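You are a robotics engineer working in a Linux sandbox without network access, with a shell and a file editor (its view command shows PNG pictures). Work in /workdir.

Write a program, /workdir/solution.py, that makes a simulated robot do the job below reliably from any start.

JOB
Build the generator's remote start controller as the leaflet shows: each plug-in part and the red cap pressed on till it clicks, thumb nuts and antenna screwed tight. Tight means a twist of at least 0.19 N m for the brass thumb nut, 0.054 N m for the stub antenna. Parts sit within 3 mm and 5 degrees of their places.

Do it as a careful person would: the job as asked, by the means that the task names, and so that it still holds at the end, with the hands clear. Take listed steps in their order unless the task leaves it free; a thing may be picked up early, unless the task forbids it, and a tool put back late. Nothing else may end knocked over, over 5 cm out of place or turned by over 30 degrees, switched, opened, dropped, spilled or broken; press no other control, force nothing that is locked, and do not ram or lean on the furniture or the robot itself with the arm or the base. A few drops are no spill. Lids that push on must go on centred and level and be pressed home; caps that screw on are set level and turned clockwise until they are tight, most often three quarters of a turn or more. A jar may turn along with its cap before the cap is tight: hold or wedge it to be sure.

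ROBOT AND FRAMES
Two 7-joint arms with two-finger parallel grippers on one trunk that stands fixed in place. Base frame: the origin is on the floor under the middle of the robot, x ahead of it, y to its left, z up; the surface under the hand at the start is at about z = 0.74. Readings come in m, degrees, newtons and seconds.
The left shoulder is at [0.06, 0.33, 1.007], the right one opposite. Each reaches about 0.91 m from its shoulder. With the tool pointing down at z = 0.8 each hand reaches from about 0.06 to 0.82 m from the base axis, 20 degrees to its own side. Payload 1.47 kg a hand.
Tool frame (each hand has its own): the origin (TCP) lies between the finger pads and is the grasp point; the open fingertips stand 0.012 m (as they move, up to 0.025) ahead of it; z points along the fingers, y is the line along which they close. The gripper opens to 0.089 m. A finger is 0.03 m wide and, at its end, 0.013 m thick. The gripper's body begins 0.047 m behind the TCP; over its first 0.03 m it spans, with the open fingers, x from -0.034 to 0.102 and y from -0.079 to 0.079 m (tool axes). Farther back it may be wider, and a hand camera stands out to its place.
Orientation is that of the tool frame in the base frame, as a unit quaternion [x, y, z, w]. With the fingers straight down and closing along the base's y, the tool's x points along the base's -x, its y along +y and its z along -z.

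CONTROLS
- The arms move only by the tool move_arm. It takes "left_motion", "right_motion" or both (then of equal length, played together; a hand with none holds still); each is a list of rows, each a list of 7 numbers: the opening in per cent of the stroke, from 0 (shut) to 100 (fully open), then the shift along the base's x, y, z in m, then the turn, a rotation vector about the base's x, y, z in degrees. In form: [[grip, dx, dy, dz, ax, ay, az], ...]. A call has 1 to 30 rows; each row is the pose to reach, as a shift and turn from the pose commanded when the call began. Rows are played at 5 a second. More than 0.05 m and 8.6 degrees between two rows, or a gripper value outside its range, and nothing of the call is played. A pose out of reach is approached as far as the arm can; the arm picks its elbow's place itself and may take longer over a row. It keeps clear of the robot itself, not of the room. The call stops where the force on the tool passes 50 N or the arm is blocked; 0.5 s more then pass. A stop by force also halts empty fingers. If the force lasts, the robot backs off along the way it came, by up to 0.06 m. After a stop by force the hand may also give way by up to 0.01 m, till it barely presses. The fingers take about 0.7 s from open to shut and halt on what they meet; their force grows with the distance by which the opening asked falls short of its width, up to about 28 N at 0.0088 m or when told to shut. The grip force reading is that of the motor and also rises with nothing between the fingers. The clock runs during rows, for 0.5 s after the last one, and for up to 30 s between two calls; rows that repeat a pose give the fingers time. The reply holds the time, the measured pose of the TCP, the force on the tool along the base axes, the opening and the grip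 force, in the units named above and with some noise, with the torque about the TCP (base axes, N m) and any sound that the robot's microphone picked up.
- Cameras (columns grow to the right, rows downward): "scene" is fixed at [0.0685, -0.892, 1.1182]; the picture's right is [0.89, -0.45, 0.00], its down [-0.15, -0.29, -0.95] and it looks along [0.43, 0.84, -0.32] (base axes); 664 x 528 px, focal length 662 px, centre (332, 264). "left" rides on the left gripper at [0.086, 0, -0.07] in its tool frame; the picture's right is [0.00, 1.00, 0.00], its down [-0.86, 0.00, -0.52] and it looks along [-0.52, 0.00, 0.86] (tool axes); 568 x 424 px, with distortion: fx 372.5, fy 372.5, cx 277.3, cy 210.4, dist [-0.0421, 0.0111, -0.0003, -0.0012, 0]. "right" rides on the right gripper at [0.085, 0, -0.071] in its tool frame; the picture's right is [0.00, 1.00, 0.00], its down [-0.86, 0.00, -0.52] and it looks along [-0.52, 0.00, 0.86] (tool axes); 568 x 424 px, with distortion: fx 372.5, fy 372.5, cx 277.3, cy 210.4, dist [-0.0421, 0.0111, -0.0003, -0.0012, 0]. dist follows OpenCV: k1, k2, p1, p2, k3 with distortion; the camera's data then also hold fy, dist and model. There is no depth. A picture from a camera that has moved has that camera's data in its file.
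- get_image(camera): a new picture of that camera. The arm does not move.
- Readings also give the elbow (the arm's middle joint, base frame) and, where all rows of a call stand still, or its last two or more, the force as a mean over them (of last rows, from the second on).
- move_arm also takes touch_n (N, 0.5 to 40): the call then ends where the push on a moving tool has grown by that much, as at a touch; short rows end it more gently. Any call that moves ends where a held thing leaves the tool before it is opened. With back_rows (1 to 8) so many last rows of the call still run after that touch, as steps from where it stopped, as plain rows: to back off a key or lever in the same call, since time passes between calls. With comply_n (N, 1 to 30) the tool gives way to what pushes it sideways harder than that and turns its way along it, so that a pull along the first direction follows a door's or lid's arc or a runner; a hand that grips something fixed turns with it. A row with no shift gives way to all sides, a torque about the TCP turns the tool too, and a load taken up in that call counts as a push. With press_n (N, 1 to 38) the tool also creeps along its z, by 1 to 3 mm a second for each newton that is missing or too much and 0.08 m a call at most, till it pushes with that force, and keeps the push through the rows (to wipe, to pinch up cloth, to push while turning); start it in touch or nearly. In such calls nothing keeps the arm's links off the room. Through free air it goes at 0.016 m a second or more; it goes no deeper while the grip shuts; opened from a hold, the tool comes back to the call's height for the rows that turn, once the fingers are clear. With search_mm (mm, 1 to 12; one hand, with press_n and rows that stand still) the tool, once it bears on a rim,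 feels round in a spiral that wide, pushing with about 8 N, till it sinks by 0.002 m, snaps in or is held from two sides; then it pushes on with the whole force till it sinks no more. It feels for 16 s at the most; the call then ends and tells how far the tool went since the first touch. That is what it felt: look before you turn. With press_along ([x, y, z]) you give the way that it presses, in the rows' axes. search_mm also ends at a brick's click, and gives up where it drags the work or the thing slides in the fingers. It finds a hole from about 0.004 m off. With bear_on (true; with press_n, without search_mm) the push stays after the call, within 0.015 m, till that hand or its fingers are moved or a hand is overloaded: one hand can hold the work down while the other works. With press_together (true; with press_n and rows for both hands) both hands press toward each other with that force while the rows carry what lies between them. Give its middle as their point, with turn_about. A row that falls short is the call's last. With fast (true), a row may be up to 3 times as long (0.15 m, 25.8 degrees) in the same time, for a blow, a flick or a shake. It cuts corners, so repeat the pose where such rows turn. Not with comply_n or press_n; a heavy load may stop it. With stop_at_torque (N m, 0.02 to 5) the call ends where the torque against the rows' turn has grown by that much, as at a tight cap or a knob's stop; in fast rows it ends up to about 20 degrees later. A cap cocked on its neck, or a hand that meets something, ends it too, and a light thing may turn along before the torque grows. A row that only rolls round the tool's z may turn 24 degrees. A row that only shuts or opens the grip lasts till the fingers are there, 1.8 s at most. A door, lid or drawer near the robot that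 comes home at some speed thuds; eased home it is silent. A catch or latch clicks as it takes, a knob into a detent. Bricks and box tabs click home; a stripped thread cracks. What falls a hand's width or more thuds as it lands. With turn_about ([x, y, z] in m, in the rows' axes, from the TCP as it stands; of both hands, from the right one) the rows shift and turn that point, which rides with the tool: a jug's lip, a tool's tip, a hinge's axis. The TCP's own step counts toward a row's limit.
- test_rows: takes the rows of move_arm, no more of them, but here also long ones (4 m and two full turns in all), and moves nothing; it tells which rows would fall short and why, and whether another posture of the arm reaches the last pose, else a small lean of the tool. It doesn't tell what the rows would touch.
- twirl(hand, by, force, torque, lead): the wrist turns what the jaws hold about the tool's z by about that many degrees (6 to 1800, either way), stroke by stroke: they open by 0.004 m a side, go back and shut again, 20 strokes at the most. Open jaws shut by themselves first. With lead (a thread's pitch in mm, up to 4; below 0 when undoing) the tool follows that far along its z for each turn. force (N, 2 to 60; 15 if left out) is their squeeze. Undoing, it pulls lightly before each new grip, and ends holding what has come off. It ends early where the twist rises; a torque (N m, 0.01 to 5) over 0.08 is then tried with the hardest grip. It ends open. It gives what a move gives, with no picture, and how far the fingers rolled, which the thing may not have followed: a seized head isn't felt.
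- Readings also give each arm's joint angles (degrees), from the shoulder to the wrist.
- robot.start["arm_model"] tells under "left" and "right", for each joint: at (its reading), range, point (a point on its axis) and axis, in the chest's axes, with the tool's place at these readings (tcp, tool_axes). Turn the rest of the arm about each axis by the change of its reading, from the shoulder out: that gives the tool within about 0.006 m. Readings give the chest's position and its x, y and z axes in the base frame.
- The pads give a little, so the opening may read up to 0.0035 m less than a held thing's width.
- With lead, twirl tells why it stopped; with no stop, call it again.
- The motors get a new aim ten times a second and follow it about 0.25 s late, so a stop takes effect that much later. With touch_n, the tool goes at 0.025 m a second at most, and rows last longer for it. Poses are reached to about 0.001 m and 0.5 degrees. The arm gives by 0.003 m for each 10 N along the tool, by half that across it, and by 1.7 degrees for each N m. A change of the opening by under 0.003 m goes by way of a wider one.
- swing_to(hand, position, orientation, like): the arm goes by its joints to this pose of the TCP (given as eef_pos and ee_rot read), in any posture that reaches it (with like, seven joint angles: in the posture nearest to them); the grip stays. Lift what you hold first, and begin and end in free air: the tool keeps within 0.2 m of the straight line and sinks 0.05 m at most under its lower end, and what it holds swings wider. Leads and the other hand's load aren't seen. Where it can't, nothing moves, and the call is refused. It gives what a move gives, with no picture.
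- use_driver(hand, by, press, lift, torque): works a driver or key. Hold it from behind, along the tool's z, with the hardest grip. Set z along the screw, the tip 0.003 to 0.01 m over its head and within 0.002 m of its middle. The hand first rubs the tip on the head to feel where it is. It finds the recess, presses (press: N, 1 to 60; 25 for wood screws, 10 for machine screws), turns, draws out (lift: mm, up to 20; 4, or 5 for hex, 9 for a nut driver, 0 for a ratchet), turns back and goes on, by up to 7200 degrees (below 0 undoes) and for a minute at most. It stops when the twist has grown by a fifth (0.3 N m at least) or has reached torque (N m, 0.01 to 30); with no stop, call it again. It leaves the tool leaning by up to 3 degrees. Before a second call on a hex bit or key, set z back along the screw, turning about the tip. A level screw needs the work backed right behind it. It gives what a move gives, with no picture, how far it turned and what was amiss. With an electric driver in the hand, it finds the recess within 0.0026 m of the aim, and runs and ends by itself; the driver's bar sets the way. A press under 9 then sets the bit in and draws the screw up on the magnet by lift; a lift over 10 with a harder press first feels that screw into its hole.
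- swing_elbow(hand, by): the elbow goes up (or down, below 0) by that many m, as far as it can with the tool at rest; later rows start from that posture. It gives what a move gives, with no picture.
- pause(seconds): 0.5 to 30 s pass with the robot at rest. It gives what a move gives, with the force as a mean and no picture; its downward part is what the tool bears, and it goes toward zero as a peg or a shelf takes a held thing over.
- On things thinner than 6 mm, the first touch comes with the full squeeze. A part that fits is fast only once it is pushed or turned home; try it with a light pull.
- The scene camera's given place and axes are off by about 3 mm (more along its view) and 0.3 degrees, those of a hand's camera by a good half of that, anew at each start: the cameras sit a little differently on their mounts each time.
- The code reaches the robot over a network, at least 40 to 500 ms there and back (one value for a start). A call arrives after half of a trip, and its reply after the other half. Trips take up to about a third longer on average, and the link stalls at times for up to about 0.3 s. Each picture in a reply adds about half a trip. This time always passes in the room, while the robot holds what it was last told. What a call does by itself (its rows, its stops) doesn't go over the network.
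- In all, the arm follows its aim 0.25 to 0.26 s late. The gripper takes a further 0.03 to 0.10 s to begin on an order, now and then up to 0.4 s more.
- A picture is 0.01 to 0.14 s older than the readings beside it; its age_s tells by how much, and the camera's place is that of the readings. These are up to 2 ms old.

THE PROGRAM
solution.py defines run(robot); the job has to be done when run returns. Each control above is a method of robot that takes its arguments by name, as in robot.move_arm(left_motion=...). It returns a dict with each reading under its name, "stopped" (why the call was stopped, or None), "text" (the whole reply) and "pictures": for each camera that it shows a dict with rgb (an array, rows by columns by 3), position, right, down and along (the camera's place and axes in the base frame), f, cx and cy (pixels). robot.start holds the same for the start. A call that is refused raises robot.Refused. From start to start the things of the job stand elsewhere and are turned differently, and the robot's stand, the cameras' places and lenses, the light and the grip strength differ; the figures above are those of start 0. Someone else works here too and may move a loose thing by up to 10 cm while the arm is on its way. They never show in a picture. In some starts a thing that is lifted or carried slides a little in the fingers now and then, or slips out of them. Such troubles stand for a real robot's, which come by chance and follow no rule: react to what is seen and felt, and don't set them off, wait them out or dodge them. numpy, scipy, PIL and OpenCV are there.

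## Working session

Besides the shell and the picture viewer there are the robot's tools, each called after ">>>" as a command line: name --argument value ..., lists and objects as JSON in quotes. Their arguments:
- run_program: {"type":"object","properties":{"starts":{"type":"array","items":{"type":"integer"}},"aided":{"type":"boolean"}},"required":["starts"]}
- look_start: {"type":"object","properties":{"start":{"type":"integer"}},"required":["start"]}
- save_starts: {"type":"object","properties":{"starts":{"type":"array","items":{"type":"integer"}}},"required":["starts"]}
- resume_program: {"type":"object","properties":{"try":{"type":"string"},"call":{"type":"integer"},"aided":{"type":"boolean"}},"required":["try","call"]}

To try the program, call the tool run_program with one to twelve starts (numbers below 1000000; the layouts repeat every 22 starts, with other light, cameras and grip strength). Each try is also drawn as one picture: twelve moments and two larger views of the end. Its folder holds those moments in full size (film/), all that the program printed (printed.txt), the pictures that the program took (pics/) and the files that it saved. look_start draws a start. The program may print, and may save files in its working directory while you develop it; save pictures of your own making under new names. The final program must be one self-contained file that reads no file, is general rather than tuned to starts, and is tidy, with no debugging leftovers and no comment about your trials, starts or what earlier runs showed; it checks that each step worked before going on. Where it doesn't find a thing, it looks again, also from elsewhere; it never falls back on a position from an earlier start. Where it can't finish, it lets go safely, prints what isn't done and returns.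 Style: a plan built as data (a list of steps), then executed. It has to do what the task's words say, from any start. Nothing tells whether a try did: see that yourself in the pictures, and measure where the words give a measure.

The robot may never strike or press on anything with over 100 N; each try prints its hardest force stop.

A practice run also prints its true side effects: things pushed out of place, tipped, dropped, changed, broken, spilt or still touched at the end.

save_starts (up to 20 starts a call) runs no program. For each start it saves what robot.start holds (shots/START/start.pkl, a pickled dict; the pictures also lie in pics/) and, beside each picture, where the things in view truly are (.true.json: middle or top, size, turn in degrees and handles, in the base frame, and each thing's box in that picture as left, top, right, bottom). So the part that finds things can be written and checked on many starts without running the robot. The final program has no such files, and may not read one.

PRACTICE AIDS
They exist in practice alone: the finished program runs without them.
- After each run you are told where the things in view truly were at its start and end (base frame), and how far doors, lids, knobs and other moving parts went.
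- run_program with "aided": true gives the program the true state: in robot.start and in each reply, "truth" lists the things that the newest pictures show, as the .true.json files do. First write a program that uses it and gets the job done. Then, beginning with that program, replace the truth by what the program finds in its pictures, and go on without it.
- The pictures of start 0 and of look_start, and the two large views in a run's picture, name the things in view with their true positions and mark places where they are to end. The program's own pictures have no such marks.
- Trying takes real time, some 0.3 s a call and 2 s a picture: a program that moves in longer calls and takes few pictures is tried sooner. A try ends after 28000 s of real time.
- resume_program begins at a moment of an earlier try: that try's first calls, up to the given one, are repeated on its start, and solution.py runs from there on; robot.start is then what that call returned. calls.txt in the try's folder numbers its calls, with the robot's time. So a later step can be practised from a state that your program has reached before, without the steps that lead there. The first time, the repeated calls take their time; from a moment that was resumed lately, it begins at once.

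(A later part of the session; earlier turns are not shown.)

>>> run_program --starts '[0,1,2,3,4,5,6,7,8,9,10,17]' --aided true

```text
start 0: the program ran to its end; ended at 121 s after 69 calls; force stops 0; side effects: none; picture: runs/009_start0/film.png
truly, at the start (base frame, m): circuit board middle [0.454, 0.464, 0.755], turned -179.0 degrees; clear cover middle [0.725, 0.062, 0.785], turned -87.0 degrees; cube relay middle [0.647, -0.394, 0.76], turned -2.0 degrees; cube relay middle [0.721, -0.15, 0.76], turned -165.0 degrees; cube relay middle [0.615, 0.061, 0.754], turned 87.0 degrees; cube relay middle [0.502, -0.438, 0.76], turned 30.0 degrees; yellow blade fuse middle [0.377, -0.125, 0.744], turned -155.0 degrees; green blade fuse middle [0.672, -0.228, 0.744], turned 120.0 degrees; red blade fuse middle [0.383, -0.293, 0.744], turned -179.0 degrees; blue blade fuse middle [0.468, -0.409, 0.744], turned -158.0 degrees; green terminal block middle [0.715, -0.227, 0.753], turned 114.0 degrees; orange terminal block middle [0.709, -0.306, 0.753], turned -39.0 degrees; blue wireless module middle [0.404, -0.443, 0.75], turned -158.0 degrees; red timer module middle [0.659, -0.346, 0.75], turned -101.0 degrees; stub antenna middle [0.669, 0.423, 0.8], turned -88.0 degrees; red mushroom cap middle [0.736, 0.469, 0.752], turned 96.0 degrees
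truly, at the end (base frame, m): circuit board middle [0.454, 0.464, 0.755], turned -179.0 degrees; clear cover middle [0.725, 0.062, 0.785], turned -87.0 degrees; cube relay middle [0.647, -0.394, 0.76], turned -2.0 degrees; cube relay middle [0.721, -0.15, 0.76], turned -165.0 degrees; cube relay middle [0.615, 0.061, 0.754], turned 87.0 degrees; cube relay middle [0.502, -0.438, 0.76], turned 30.0 degrees; yellow blade fuse middle [0.377, -0.125, 0.744], turned -155.0 degrees; green blade fuse middle [0.672, -0.228, 0.744], turned 120.0 degrees; red blade fuse middle [0.383, -0.293, 0.744], turned -179.0 degrees; blue blade fuse middle [0.468, -0.409, 0.744], turned -158.0 degrees; green terminal block middle [0.715, -0.227, 0.753], turned 114.0 degrees; orange terminal block middle [0.709, -0.306, 0.753], turned -39.0 degrees; blue wireless module middle [0.404, -0.443, 0.75], turned -158.0 degrees; red timer module middle [0.659, -0.346, 0.75], turned -101.0 degrees; stub antenna middle [0.669, 0.423, 0.8], turned -88.0 degrees; red mushroom cap middle [0.736, 0.469, 0.752], turned 96.0 degrees

start 1: the program ran to its end; ended at 124 s after 69 calls; force stops 0; side effects: none; picture: runs/009_start1/film.png
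truly, at the start (base frame, m): circuit board middle [0.458, 0.362, 0.755], turned -82.0 degrees; clear cover middle [0.719, 0.037, 0.785], turned -91.0 degrees; cube relay middle [0.733, -0.246, 0.76], turned -13.0 degrees; cube relay middle [0.649, -0.357, 0.76], turned 178.0 degrees; cube relay middle [0.412, -0.141, 0.76], turned 11.0 degrees; cube relay middle [0.453, -0.424, 0.76], turned -82.0 degrees; yellow blade fuse middle [0.681, -0.283, 0.744], turned 121.0 degrees; green blade fuse middle [0.379, -0.234, 0.752], turned -169.0 degrees; red blade fuse middle [0.557, -0.47, 0.744], turned -69.0 degrees; blue blade fuse middle [0.53, -0.148, 0.744], turned -90.0 degrees; green terminal block middle [0.379, -0.375, 0.753], turned -165.0 degrees; orange terminal block middle [0.511, -0.448, 0.753], turned -87.0 degrees; blue wireless module middle [0.671, -0.215, 0.75], turned 136.0 degrees; red timer module middle [0.358, -0.252, 0.75], turned 99.0 degrees; stub antenna middle [0.675, 0.398, 0.8], turned -96.0 degrees; red mushroom cap middle [0.753, 0.433, 0.752], turned -77.0 degrees
truly, at the end (base frame, m): circuit board middle [0.458, 0.362, 0.755], turned -82.0 degrees; clear cover middle [0.719, 0.037, 0.785], turned -91.0 degrees; cube relay middle [0.733, -0.246, 0.76], turned -13.0 degrees; cube relay middle [0.649, -0.357, 0.76], turned 178.0 degrees; cube relay middle [0.412, -0.141, 0.76], turned 11.0 degrees; cube relay middle [0.453, -0.424, 0.76], turned -82.0 degrees; yellow blade fuse middle [0.681, -0.283, 0.744], turned 121.0 degrees; green blade fuse middle [0.379, -0.234, 0.752], turned -169.0 degrees; red blade fuse middle [0.557, -0.47, 0.744], turned -69.0 degrees; blue blade fuse middle [0.53, -0.148, 0.744], turned -90.0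 degrees; green terminal block middle [0.379, -0.375, 0.753], turned -165.0 degrees; orange terminal block middle [0.511, -0.448, 0.753], turned -87.0 degrees; blue wireless module middle [0.671, -0.215, 0.75], turned 136.0 degrees; red timer module middle [0.358, -0.252, 0.75], turned 99.0 degrees; stub antenna middle [0.675, 0.398, 0.8], turned -96.0 degrees; red mushroom cap middle [0.753, 0.433, 0.752], turned -77.0 degrees

start 2: the program ran to its end; ended at 137 s after 69 calls; force stops 0; side effects: none; picture: runs/009_start2/film.png
truly, at the start (base frame, m): circuit board middle [0.443, 0.265, 0.755], turned -92.0 degrees; clear cover middle [0.72, -0.045, 0.785], turned -92.0 degrees; cube relay middle [0.672, -0.392, 0.76], turned -94.0 degrees; cube relay middle [0.728, -0.353, 0.76], turned -128.0 degrees; cube relay middle [0.664, -0.48, 0.751], turned -98.0 degrees; cube relay middle [0.517, -0.541, 0.76], turned 149.0 degrees; yellow blade fuse middle [0.517, -0.24, 0.744], turned -14.0 degrees; green blade fuse middle [0.421, -0.514, 0.744], turned -78.0 degrees; red blade fuse middle [0.76, -0.284, 0.744], turned 174.0 degrees; blue blade fuse middle [0.588, -0.57, 0.744], turned 73.0 degrees; green terminal block middle [0.613, -0.11, 0.749], turned -52.0 degrees; orange terminal block middle [0.657, -0.293, 0.753], turned -7.0 degrees; blue wireless module middle [0.667, -0.247, 0.75], turned -147.0 degrees; red timer module middle [0.364, -0.519, 0.75], turned -90.0 degrees; stub antenna middle [0.666, 0.374, 0.8], turned -92.0 degrees; red mushroom cap middle [0.633, 0.305, 0.77], turned -72.0 degrees
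truly, at the end (base frame, m): clear cover middle [0.72, -0.045, 0.785], turned -92.0 degrees; cube relay middle [0.672, -0.392, 0.76], turned -94.0 degrees; cube relay middle [0.728, -0.353, 0.76], turned -128.0 degrees; cube relay middle [0.664, -0.48, 0.751], turned -98.0 degrees; cube relay middle [0.517, -0.541, 0.76], turned 149.0 degrees; yellow blade fuse middle [0.517, -0.24, 0.744], turned -14.0 degrees; green blade fuse middle [0.421, -0.514, 0.744], turned -78.0 degrees; red blade fuse middle [0.76, -0.284, 0.744], turned 174.0 degrees; blue blade fuse middle [0.588, -0.57, 0.744], turned 73.0 degrees; green terminal block middle [0.613, -0.11, 0.749], turned -52.0 degrees; orange terminal block middle [0.657, -0.293, 0.753], turned -7.0 degrees; blue wireless module middle [0.667, -0.247, 0.75], turned -147.0 degrees; red timer module middle [0.364, -0.519, 0.75], turned -90.0 degrees; stub antenna middle [0.666, 0.374, 0.8], turned -92.0 degrees; red mushroom cap middle [0.633, 0.305, 0.77], turned -72.0 degrees; brass thumb nut middle [0.559, 0.109, 0.759], turned 108.0 degrees

start 3: the program ran to its end; ended at 114 s after 69 calls; force stops 0; side effects: none; picture: runs/009_start3/film.png
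truly, at the start (base frame, m): circuit board middle [0.511, 0.363, 0.755], turned -88.0 degrees; clear cover middle [0.777, 0.017, 0.785], turned -92.0 degrees; cube relay middle [0.457, -0.127, 0.772], turned -153.0 degrees; cube relay middle [0.419, -0.451, 0.76], turned 60.0 degrees; cube relay middle [0.55, -0.467, 0.76], turned 74.0 degrees; cube relay middle [0.666, -0.076, 0.751], turned 53.0 degrees; yellow blade fuse middle [0.701, -0.242, 0.744], turned 6.0 degrees; green blade fuse middle [0.651, -0.027, 0.753], turned -180.0 degrees; red blade fuse middle [0.428, -0.368, 0.744], turned -121.0 degrees; blue blade fuse middle [0.798, -0.32, 0.744], turned 150.0 degrees; green terminal block middle [0.595, -0.198, 0.753], turned 113.0 degrees; orange terminal block middle [0.699, -0.152, 0.751], turned -45.0 degrees; blue wireless module middle [0.683, -0.487, 0.75], turned -104.0 degrees; red timer module middle [0.7, -0.377, 0.752], turned 66.0 degrees; stub antenna middle [0.731, 0.386, 0.8], turned -80.0 degrees; red mushroom cap middle [0.58, 0.146, 0.764], turned 18.0 degrees
truly, at the end (base frame, m): circuit board middle [0.511, 0.363, 0.755], turned -88.0 degrees; clear cover middle [0.777, 0.017, 0.785], turned -92.0 degrees; cube relay middle [0.457, -0.127, 0.772], turned -153.0 degrees; cube relay middle [0.419, -0.451, 0.76], turned 60.0 degrees; cube relay middle [0.55, -0.467, 0.76], turned 74.0 degrees; cube relay middle [0.666, -0.076, 0.751], turned 53.0 degrees; yellow blade fuse middle [0.701, -0.242, 0.744], turned 6.0 degrees; green blade fuse middle [0.651, -0.027, 0.753], turned -180.0 degrees; red blade fuse middle [0.428, -0.368, 0.744], turned -121.0 degrees; blue blade fuse middle [0.798, -0.32, 0.744], turned 150.0 degrees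; green terminal block middle [0.595, -0.198, 0.753], turned 113.0 degrees; orange terminal block middle [0.699, -0.152, 0.751], turned -45.0 degrees; blue wireless module middle [0.683, -0.487, 0.75], turned -104.0 degrees; red timer module middle [0.7, -0.377, 0.752], turned 66.0 degrees; stub antenna middle [0.731, 0.386, 0.8], turned -80.0 degrees; red mushroom cap middle [0.58, 0.146, 0.764], turned 18.0 degrees

start 4: the program ran to its end; ended at 113 s after 69 calls; force stops 0; side effects: none; picture: runs/009_start4/film.png
truly, at the start (base frame, m): circuit board middle [0.475, 0.325, 0.755], turned -90.0 degrees; clear cover middle [0.707, 0.0, 0.785], turned -88.0 degrees; cube relay middle [0.576, -0.49, 0.76], turned 39.0 degrees; cube relay middle [0.705, -0.258, 0.76], turned -153.0 degrees; cube relay middle [0.769, -0.219, 0.76], turned -137.0 degrees; cube relay middle [0.444, -0.487, 0.76], turned -16.0 degrees; yellow blade fuse middle [0.556, -0.546, 0.744], turned 131.0 degrees; green blade fuse middle [0.726, -0.38, 0.744], turned -82.0 degrees; red blade fuse middle [0.553, -0.179, 0.753], turned 85.0 degrees; blue blade fuse middle [0.644, -0.355, 0.744], turned 101.0 degrees; green terminal block middle [0.386, -0.192, 0.753], turned -177.0 degrees; orange terminal block middle [0.417, -0.138, 0.765], turned 39.0 degrees; blue wireless module middle [0.372, -0.374, 0.755], turned -1.0 degrees; red timer module middle [0.727, -0.312, 0.75], turned -160.0 degrees; stub antenna middle [0.674, 0.424, 0.8], turned -82.0 degrees; red mushroom cap middle [0.559, 0.16, 0.764], turned 140.0 degrees
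truly, at the end (base frame, m): circuit board middle [0.475, 0.325, 0.755], turned -90.0 degrees; clear cover middle [0.707, 0.0, 0.785], turned -88.0 degrees; cube relay middle [0.576, -0.49, 0.76], turned 39.0 degrees; cube relay middle [0.705, -0.258, 0.76], turned -153.0 degrees; cube relay middle [0.769, -0.219, 0.76], turned -137.0 degrees; cube relay middle [0.444, -0.487, 0.76], turned -16.0 degrees; yellow blade fuse middle [0.556, -0.546, 0.744], turned 131.0 degrees; green blade fuse middle [0.726, -0.38, 0.744], turned -82.0 degrees; red blade fuse middle [0.553, -0.179, 0.753], turned 85.0 degrees; blue blade fuse middle [0.644, -0.355, 0.744], turned 101.0 degrees; green terminal block middle [0.386, -0.192, 0.753], turned -177.0 degrees; orange terminal block middle [0.417, -0.138, 0.765], turned 39.0 degrees; blue wireless module middle [0.372, -0.374, 0.755], turned -1.0 degrees; red timer module middle [0.727, -0.312, 0.75], turned -160.0 degrees; stub antenna middle [0.674, 0.424, 0.8], turned -82.0 degrees; red mushroom cap middle [0.559, 0.16, 0.764], turned 140.0 degrees

start 5: the program ran to its end; ended at 110 s after 69 calls; force stops 0; side effects: none; picture: runs/009_start5/film.png
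truly, at the start (base frame, m): circuit board middle [0.442, 0.459, 0.755], turned -92.0 degrees; clear cover middle [0.706, 0.1, 0.785], turned -93.0 degrees; cube relay middle [0.614, -0.385, 0.754], turned 179.0 degrees; cube relay middle [0.473, -0.1, 0.76], turned -94.0 degrees; cube relay middle [0.655, -0.314, 0.76], turned -176.0 degrees; cube relay middle [0.365, -0.215, 0.76], turned 170.0 degrees; yellow blade fuse middle [0.757, -0.154, 0.744], turned 109.0 degrees; green blade fuse middle [0.684, -0.096, 0.744], turned -82.0 degrees; red blade fuse middle [0.696, -0.245, 0.744], turned -169.0 degrees; blue blade fuse middle [0.388, -0.086, 0.75], turned 77.0 degrees; green terminal block middle [0.779, -0.173, 0.753], turned -3.0 degrees; orange terminal block middle [0.642, -0.188, 0.753], turned -90.0 degrees; blue wireless module middle [0.376, -0.165, 0.75], turned -137.0 degrees; red timer module middle [0.54, -0.03, 0.762], turned 67.0 degrees; stub antenna middle [0.678, 0.479, 0.8], turned -90.0 degrees; red mushroom cap middle [0.772, 0.306, 0.752], turned -71.0 degrees
truly, at the end (base frame, m): circuit board middle [0.442, 0.459, 0.755], turned -92.0 degrees; clear cover middle [0.706, 0.1, 0.785], turned -93.0 degrees; cube relay middle [0.614, -0.385, 0.754], turned 179.0 degrees; cube relay middle [0.473, -0.1, 0.76], turned -94.0 degrees; cube relay middle [0.655, -0.314, 0.76], turned -176.0 degrees; cube relay middle [0.365, -0.215, 0.76], turned 170.0 degrees; yellow blade fuse middle [0.757, -0.154, 0.744], turned 109.0 degrees; green blade fuse middle [0.684, -0.096, 0.744], turned -82.0 degrees; red blade fuse middle [0.696, -0.245, 0.744], turned -169.0 degrees; blue blade fuse middle [0.388, -0.086, 0.75], turned 77.0 degrees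; green terminal block middle [0.779, -0.173, 0.753], turned -3.0 degrees; orange terminal block middle [0.642, -0.188, 0.753], turned -90.0 degrees; blue wireless module middle [0.376, -0.165, 0.75], turned -137.0 degrees; red timer module middle [0.54, -0.03, 0.762], turned 67.0 degrees; stub antenna middle [0.678, 0.479, 0.8], turned -90.0 degrees; red mushroom cap middle [0.772, 0.306, 0.752], turned -71.0 degrees

start 6: the program ran to its end; ended at 125 s after 70 calls; force stops 0; side effects: none; picture: runs/009_start6/film.png
truly, at the start (base frame, m): circuit board middle [0.52, 0.254, 0.755], turned -80.0 degrees; clear cover middle [0.777, -0.093, 0.785], turned -91.0 degrees; cube relay middle [0.642, -0.12, 0.772], turned -15.0 degrees; cube relay middle [0.42, -0.349, 0.76], turned -70.0 degrees; cube relay middle [0.697, -0.395, 0.76], turned -150.0 degrees; cube relay middle [0.667, -0.202, 0.751], turned -90.0 degrees; yellow blade fuse middle [0.819, -0.421, 0.744], turned 51.0 degrees; green blade fuse middle [0.827, -0.308, 0.744], turned -89.0 degrees; red blade fuse middle [0.704, -0.287, 0.744], turned -67.0 degrees; blue blade fuse middle [0.408, -0.223, 0.744], turned -29.0 degrees; green terminal block middle [0.587, -0.573, 0.753], turned 53.0 degrees; orange terminal block middle [0.424, -0.279, 0.753], turned -115.0 degrees; blue wireless module middle [0.603, -0.299, 0.752], turned 0.0 degrees; red timer module middle [0.752, -0.453, 0.75], turned -16.0 degrees; stub antenna middle [0.725, 0.275, 0.8], turned -90.0 degrees; red mushroom cap middle [0.656, 0.173, 0.77], turned 33.0 degrees
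truly, at the end (base frame, m): circuit board middle [0.52, 0.254, 0.755], turned -80.0 degrees; clear cover middle [0.777, -0.093, 0.785], turned -91.0 degrees; cube relay middle [0.642, -0.12, 0.772], turned -15.0 degrees; cube relay middle [0.42, -0.349, 0.76], turned -70.0 degrees; cube relay middle [0.697, -0.395, 0.76], turned -150.0 degrees; cube relay middle [0.667, -0.202, 0.751], turned -90.0 degrees; yellow blade fuse middle [0.819, -0.421, 0.744], turned 51.0 degrees; green blade fuse middle [0.827, -0.308, 0.744], turned -89.0 degrees; red blade fuse middle [0.704, -0.287, 0.744], turned -67.0 degrees; blue blade fuse middle [0.408, -0.223, 0.744], turned -29.0 degrees; green terminal block middle [0.587, -0.573, 0.753], turned 53.0 degrees; orange terminal block middle [0.424, -0.279, 0.753], turned -115.0 degrees; blue wireless module middle [0.603, -0.299, 0.752], turned 0.0 degrees; red timer module middle [0.752, -0.453, 0.75], turned -16.0 degrees; stub antenna middle [0.725, 0.275, 0.8], turned -90.0 degrees; red mushroom cap middle [0.656, 0.173, 0.77], turned 33.0 degrees

start 7: the program ran to its end; ended at 106 s after 69 calls; force stops 0; side effects: none; picture: runs/009_start7/film.png
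truly, at the start (base frame, m): circuit board middle [0.511, 0.319, 0.755], turned -89.0 degrees; clear cover middle [0.765, 0.0, 0.785], turned -90.0 degrees; cube relay middle [0.643, -0.111, 0.772], turned -47.0 degrees; cube relay middle [0.571, -0.16, 0.772], turned 71.0 degrees; cube relay middle [0.635, -0.2, 0.751], turned 150.0 degrees; cube relay middle [0.669, -0.472, 0.76], turned 51.0 degrees; yellow blade fuse middle [0.429, -0.398, 0.744], turned -108.0 degrees; green blade fuse middle [0.414, -0.196, 0.744], turned 67.0 degrees; red blade fuse middle [0.586, -0.502, 0.744], turned -4.0 degrees; blue blade fuse middle [0.734, -0.264, 0.744], turned 98.0 degrees; green terminal block middle [0.719, -0.199, 0.753], turned 89.0 degrees; orange terminal block middle [0.497, -0.191, 0.747], turned -176.0 degrees; blue wireless module middle [0.73, -0.354, 0.75], turned 129.0 degrees; red timer module middle [0.533, -0.488, 0.75], turned -121.0 degrees; stub antenna middle [0.718, 0.35, 0.8], turned -95.0 degrees; red mushroom cap middle [0.763, 0.352, 0.755], turned -9.0 degrees
truly, at the end (base frame, m): circuit board middle [0.511, 0.319, 0.755], turned -89.0 degrees; clear cover middle [0.765, 0.0, 0.785], turned -90.0 degrees; cube relay middle [0.643, -0.111, 0.772], turned -47.0 degrees; cube relay middle [0.571, -0.16, 0.772], turned 71.0 degrees; cube relay middle [0.635, -0.2, 0.751], turned 150.0 degrees; cube relay middle [0.669, -0.472, 0.76], turned 51.0 degrees; yellow blade fuse middle [0.429, -0.398, 0.744], turned -108.0 degrees; green blade fuse middle [0.414, -0.196, 0.744], turned 67.0 degrees; red blade fuse middle [0.586, -0.502, 0.744], turned -4.0 degrees; blue blade fuse middle [0.734, -0.264, 0.744], turned 98.0 degrees; green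 terminal block middle [0.719, -0.199, 0.753], turned 89.0 degrees; orange terminal block middle [0.497, -0.191, 0.747], turned -176.0 degrees; blue wireless module middle [0.73, -0.354, 0.75], turned 129.0 degrees; red timer module middle [0.533, -0.488, 0.75], turned -121.0 degrees; stub antenna middle [0.718, 0.35, 0.8], turned -95.0 degrees; red mushroom cap middle [0.763, 0.352, 0.755], turned -9.0 degrees

start 8: the program ran to its end; ended at 103 s after 69 calls; force stops 0; side effects: none; picture: runs/009_start8/film.png
truly, at the start (base frame, m): circuit board middle [0.456, 0.31, 0.755], turned -96.0 degrees; clear cover middle [0.707, -0.043, 0.785], turned -94.0 degrees; cube relay middle [0.6, -0.506, 0.76], turned -28.0 degrees; cube relay middle [0.415, -0.204, 0.772], turned -148.0 degrees; cube relay middle [0.534, -0.552, 0.76], turned 141.0 degrees; cube relay middle [0.462, -0.178, 0.772], turned 85.0 degrees; yellow blade fuse middle [0.7, -0.253, 0.744], turned 145.0 degrees; green blade fuse middle [0.366, -0.266, 0.744], turned -82.0 degrees; red blade fuse middle [0.756, -0.351, 0.744], turned 58.0 degrees; blue blade fuse middle [0.672, -0.427, 0.744], turned -83.0 degrees; green terminal block middle [0.383, -0.317, 0.753], turned 17.0 degrees; orange terminal block middle [0.66, -0.363, 0.753], turned 122.0 degrees; blue wireless module middle [0.48, -0.24, 0.754], turned 92.0 degrees; red timer module middle [0.478, -0.529, 0.75], turned 63.0 degrees; stub antenna middle [0.705, 0.361, 0.8], turned -87.0 degrees; red mushroom cap middle [0.541, 0.105, 0.764], turned -179.0 degrees
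truly, at the end (base frame, m): circuit board middle [0.456, 0.31, 0.755], turned -96.0 degrees; clear cover middle [0.707, -0.043, 0.785], turned -94.0 degrees; cube relay middle [0.6, -0.506, 0.76], turned -28.0 degrees; cube relay middle [0.415, -0.204, 0.772], turned -148.0 degrees; cube relay middle [0.534, -0.552, 0.76], turned 141.0 degrees; cube relay middle [0.462, -0.178, 0.772], turned 85.0 degrees; yellow blade fuse middle [0.7, -0.253, 0.744], turned 145.0 degrees; green blade fuse middle [0.366, -0.266, 0.744], turned -82.0 degrees; red blade fuse middle [0.756, -0.351, 0.744], turned 58.0 degrees; blue blade fuse middle [0.672, -0.427, 0.744], turned -83.0 degrees; green terminal block middle [0.383, -0.317, 0.753], turned 17.0 degrees; orange terminal block middle [0.66, -0.363, 0.753], turned 122.0 degrees; blue wireless module middle [0.48, -0.24, 0.754], turned 92.0 degrees; red timer module middle [0.478, -0.529, 0.75], turned 63.0 degrees; stub antenna middle [0.705, 0.361, 0.8], turned -87.0 degrees; red mushroom cap middle [0.541, 0.105, 0.764], turned -179.0 degrees

start 9: the program ran to its end; ended at 133 s after 69 calls; force stops 0; side effects: none; picture: runs/009_start9/film.png
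truly, at the start (base frame, m): circuit board middle [0.453, 0.269, 0.755], turned 82.0 degrees; clear cover middle [0.735, -0.074, 0.785], turned -90.0 degrees; cube relay middle [0.363, -0.415, 0.76], turned -176.0 degrees; cube relay middle [0.463, -0.227, 0.772], turned 136.0 degrees; cube relay middle [0.5, -0.582, 0.754], turned -2.0 degrees; cube relay middle [0.705, -0.388, 0.751], turned 11.0 degrees; yellow blade fuse middle [0.624, -0.273, 0.744], turned -77.0 degrees; green blade fuse middle [0.464, -0.295, 0.744], turned -88.0 degrees; red blade fuse middle [0.657, -0.297, 0.744], turned -133.0 degrees; blue blade fuse middle [0.775, -0.273, 0.744], turned -154.0 degrees; green terminal block middle [0.646, -0.426, 0.747], turned -77.0 degrees; orange terminal block middle [0.431, -0.3, 0.753], turned 89.0 degrees; blue wireless module middle [0.649, -0.481, 0.75], turned 67.0 degrees; red timer module middle [0.554, -0.574, 0.75], turned -176.0 degrees; stub antenna middle [0.675, 0.275, 0.8], turned -90.0 degrees; red mushroom cap middle [0.69, 0.142, 0.77], turned -144.0 degrees
truly, at the end (base frame, m): circuit board middle [0.453, 0.269, 0.755], turned 82.0 degrees; clear cover middle [0.735, -0.074, 0.785], turned -90.0 degrees; cube relay middle [0.363, -0.415, 0.76], turned -176.0 degrees; cube relay middle [0.463, -0.227, 0.772], turned 136.0 degrees; cube relay middle [0.5, -0.582, 0.754], turned -2.0 degrees; cube relay middle [0.705, -0.388, 0.751], turned 11.0 degrees; yellow blade fuse middle [0.624, -0.273, 0.744], turned -77.0 degrees; green blade fuse middle [0.464, -0.295, 0.744], turned -88.0 degrees; red blade fuse middle [0.657, -0.297, 0.744], turned -133.0 degrees; blue blade fuse middle [0.775, -0.273, 0.744], turned -154.0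 degrees; green terminal block middle [0.646, -0.426, 0.747], turned -77.0 degrees; orange terminal block middle [0.431, -0.3, 0.753], turned 89.0 degrees; blue wireless module middle [0.649, -0.481, 0.75], turned 67.0 degrees; red timer module middle [0.554, -0.574, 0.75], turned -176.0 degrees; stub antenna middle [0.675, 0.275, 0.8], turned -90.0 degrees; red mushroom cap middle [0.69, 0.142, 0.77], turned -144.0 degrees

start 10: the program ran to its end; ended at 109 s after 69 calls; force stops 0; side effects: none; picture: runs/009_start10/film.png
truly, at the start (base frame, m): circuit board middle [0.458, 0.347, 0.755], turned -93.0 degrees; clear cover middle [0.719, 0.025, 0.785], turned -96.0 degrees; cube relay middle [0.694, -0.259, 0.76], turned 33.0 degrees; cube relay middle [0.673, -0.322, 0.76], turned -162.0 degrees; cube relay middle [0.616, -0.159, 0.751], turned -91.0 degrees; cube relay middle [0.538, -0.492, 0.76], turned 72.0 degrees; yellow blade fuse middle [0.397, -0.199, 0.744], turned -84.0 degrees; green blade fuse middle [0.675, -0.488, 0.744], turned 137.0 degrees; red blade fuse middle [0.378, -0.262, 0.744], turned -175.0 degrees; blue blade fuse middle [0.567, -0.181, 0.753], turned 89.0 degrees; green terminal block middle [0.43, -0.489, 0.753], turned -138.0 degrees; orange terminal block middle [0.732, -0.217, 0.753], turned -174.0 degrees; blue wireless module middle [0.642, -0.254, 0.755], turned -159.0 degrees; red timer module middle [0.379, -0.123, 0.75], turned -87.0 degrees; stub antenna middle [0.685, 0.418, 0.8], turned -91.0 degrees; red mushroom cap middle [0.497, 0.056, 0.772], turned -47.0 degrees
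truly, at the end (base frame, m): circuit board middle [0.458, 0.347, 0.755], turned -93.0 degrees; clear cover middle [0.719, 0.025, 0.785], turned -96.0 degrees; cube relay middle [0.694, -0.259, 0.76], turned 33.0 degrees; cube relay middle [0.673, -0.322, 0.76], turned -162.0 degrees; cube relay middle [0.616, -0.159, 0.751], turned -91.0 degrees; cube relay middle [0.538, -0.492, 0.76], turned 72.0 degrees; yellow blade fuse middle [0.397, -0.199, 0.744], turned -84.0 degrees; green blade fuse middle [0.675, -0.488, 0.744], turned 137.0 degrees; red blade fuse middle [0.378, -0.262, 0.744], turned -175.0 degrees; blue blade fuse middle [0.567, -0.181, 0.753], turned 89.0 degrees; green terminal block middle [0.43, -0.489, 0.753], turned -138.0 degrees; orange terminal block middle [0.732, -0.217, 0.753], turned -174.0 degrees; blue wireless module middle [0.642, -0.254, 0.755], turned -159.0 degrees; red timer module middle [0.379, -0.123, 0.75], turned -87.0 degrees; stub antenna middle [0.685, 0.418, 0.8], turned -91.0 degrees; red mushroom cap middle [0.497, 0.056, 0.772], turned -47.0 degrees

start 17: the program ran to its end; ended at 111 s after 67 calls; force stops 0; side effects: none; picture: runs/009_start17/film.png
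truly, at the start (base frame, m): circuit board middle [0.312, 0.278, 0.755], turned -170.0 degrees; clear cover middle [0.565, 0.0, 0.785], turned -90.0 degrees; cube relay middle [0.31, -0.502, 0.76], turned 14.0 degrees; cube relay middle [0.342, -0.203, 0.76], turned -89.0 degrees; cube relay middle [0.587, -0.187, 0.76], turned 99.0 degrees; cube relay middle [0.242, -0.481, 0.76], turned 105.0 degrees; yellow blade fuse middle [0.225, -0.318, 0.744], turned 83.0 degrees; green blade fuse middle [0.416, -0.484, 0.744], turned -116.0 degrees; red blade fuse middle [0.573, -0.413, 0.744], turned 115.0 degrees; blue blade fuse middle [0.518, -0.286, 0.744], turned 39.0 degrees; green terminal block middle [0.504, -0.44, 0.753], turned 76.0 degrees; orange terminal block middle [0.224, -0.206, 0.753], turned 18.0 degrees; blue wireless module middle [0.584, -0.278, 0.75], turned 61.0 degrees; red timer module middle [0.273, -0.161, 0.762], turned 111.0 degrees; stub antenna middle [0.532, 0.369, 0.8], turned -89.0 degrees; red mushroom cap middle [0.498, 0.154, 0.752], turned 117.0 degrees
truly, at the end (base frame, m): circuit board middle [0.312, 0.278, 0.755], turned -170.0 degrees; clear cover middle [0.565, 0.0, 0.785], turned -90.0 degrees; cube relay middle [0.31, -0.502, 0.76], turned 14.0 degrees; cube relay middle [0.342, -0.203, 0.76], turned -89.0 degrees; cube relay middle [0.587, -0.187, 0.76], turned 99.0 degrees; cube relay middle [0.242, -0.481, 0.76], turned 105.0 degrees; yellow blade fuse middle [0.225, -0.318, 0.744], turned 83.0 degrees; green blade fuse middle [0.416, -0.484, 0.744], turned -116.0 degrees; red blade fuse middle [0.573, -0.413, 0.744], turned 115.0 degrees; blue blade fuse middle [0.518, -0.286, 0.744], turned 39.0 degrees;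 green terminal block middle [0.504, -0.44, 0.753], turned 76.0 degrees; orange terminal block middle [0.224, -0.206, 0.753], turned 18.0 degrees; blue wireless module middle [0.584, -0.278, 0.75], turned 61.0 degrees; red timer module middle [0.273, -0.161, 0.762], turned 111.0 degrees; stub antenna middle [0.532, 0.369, 0.8], turned -89.0 degrees; red mushroom cap middle [0.498, 0.154, 0.752], turned 117.0 degrees
```

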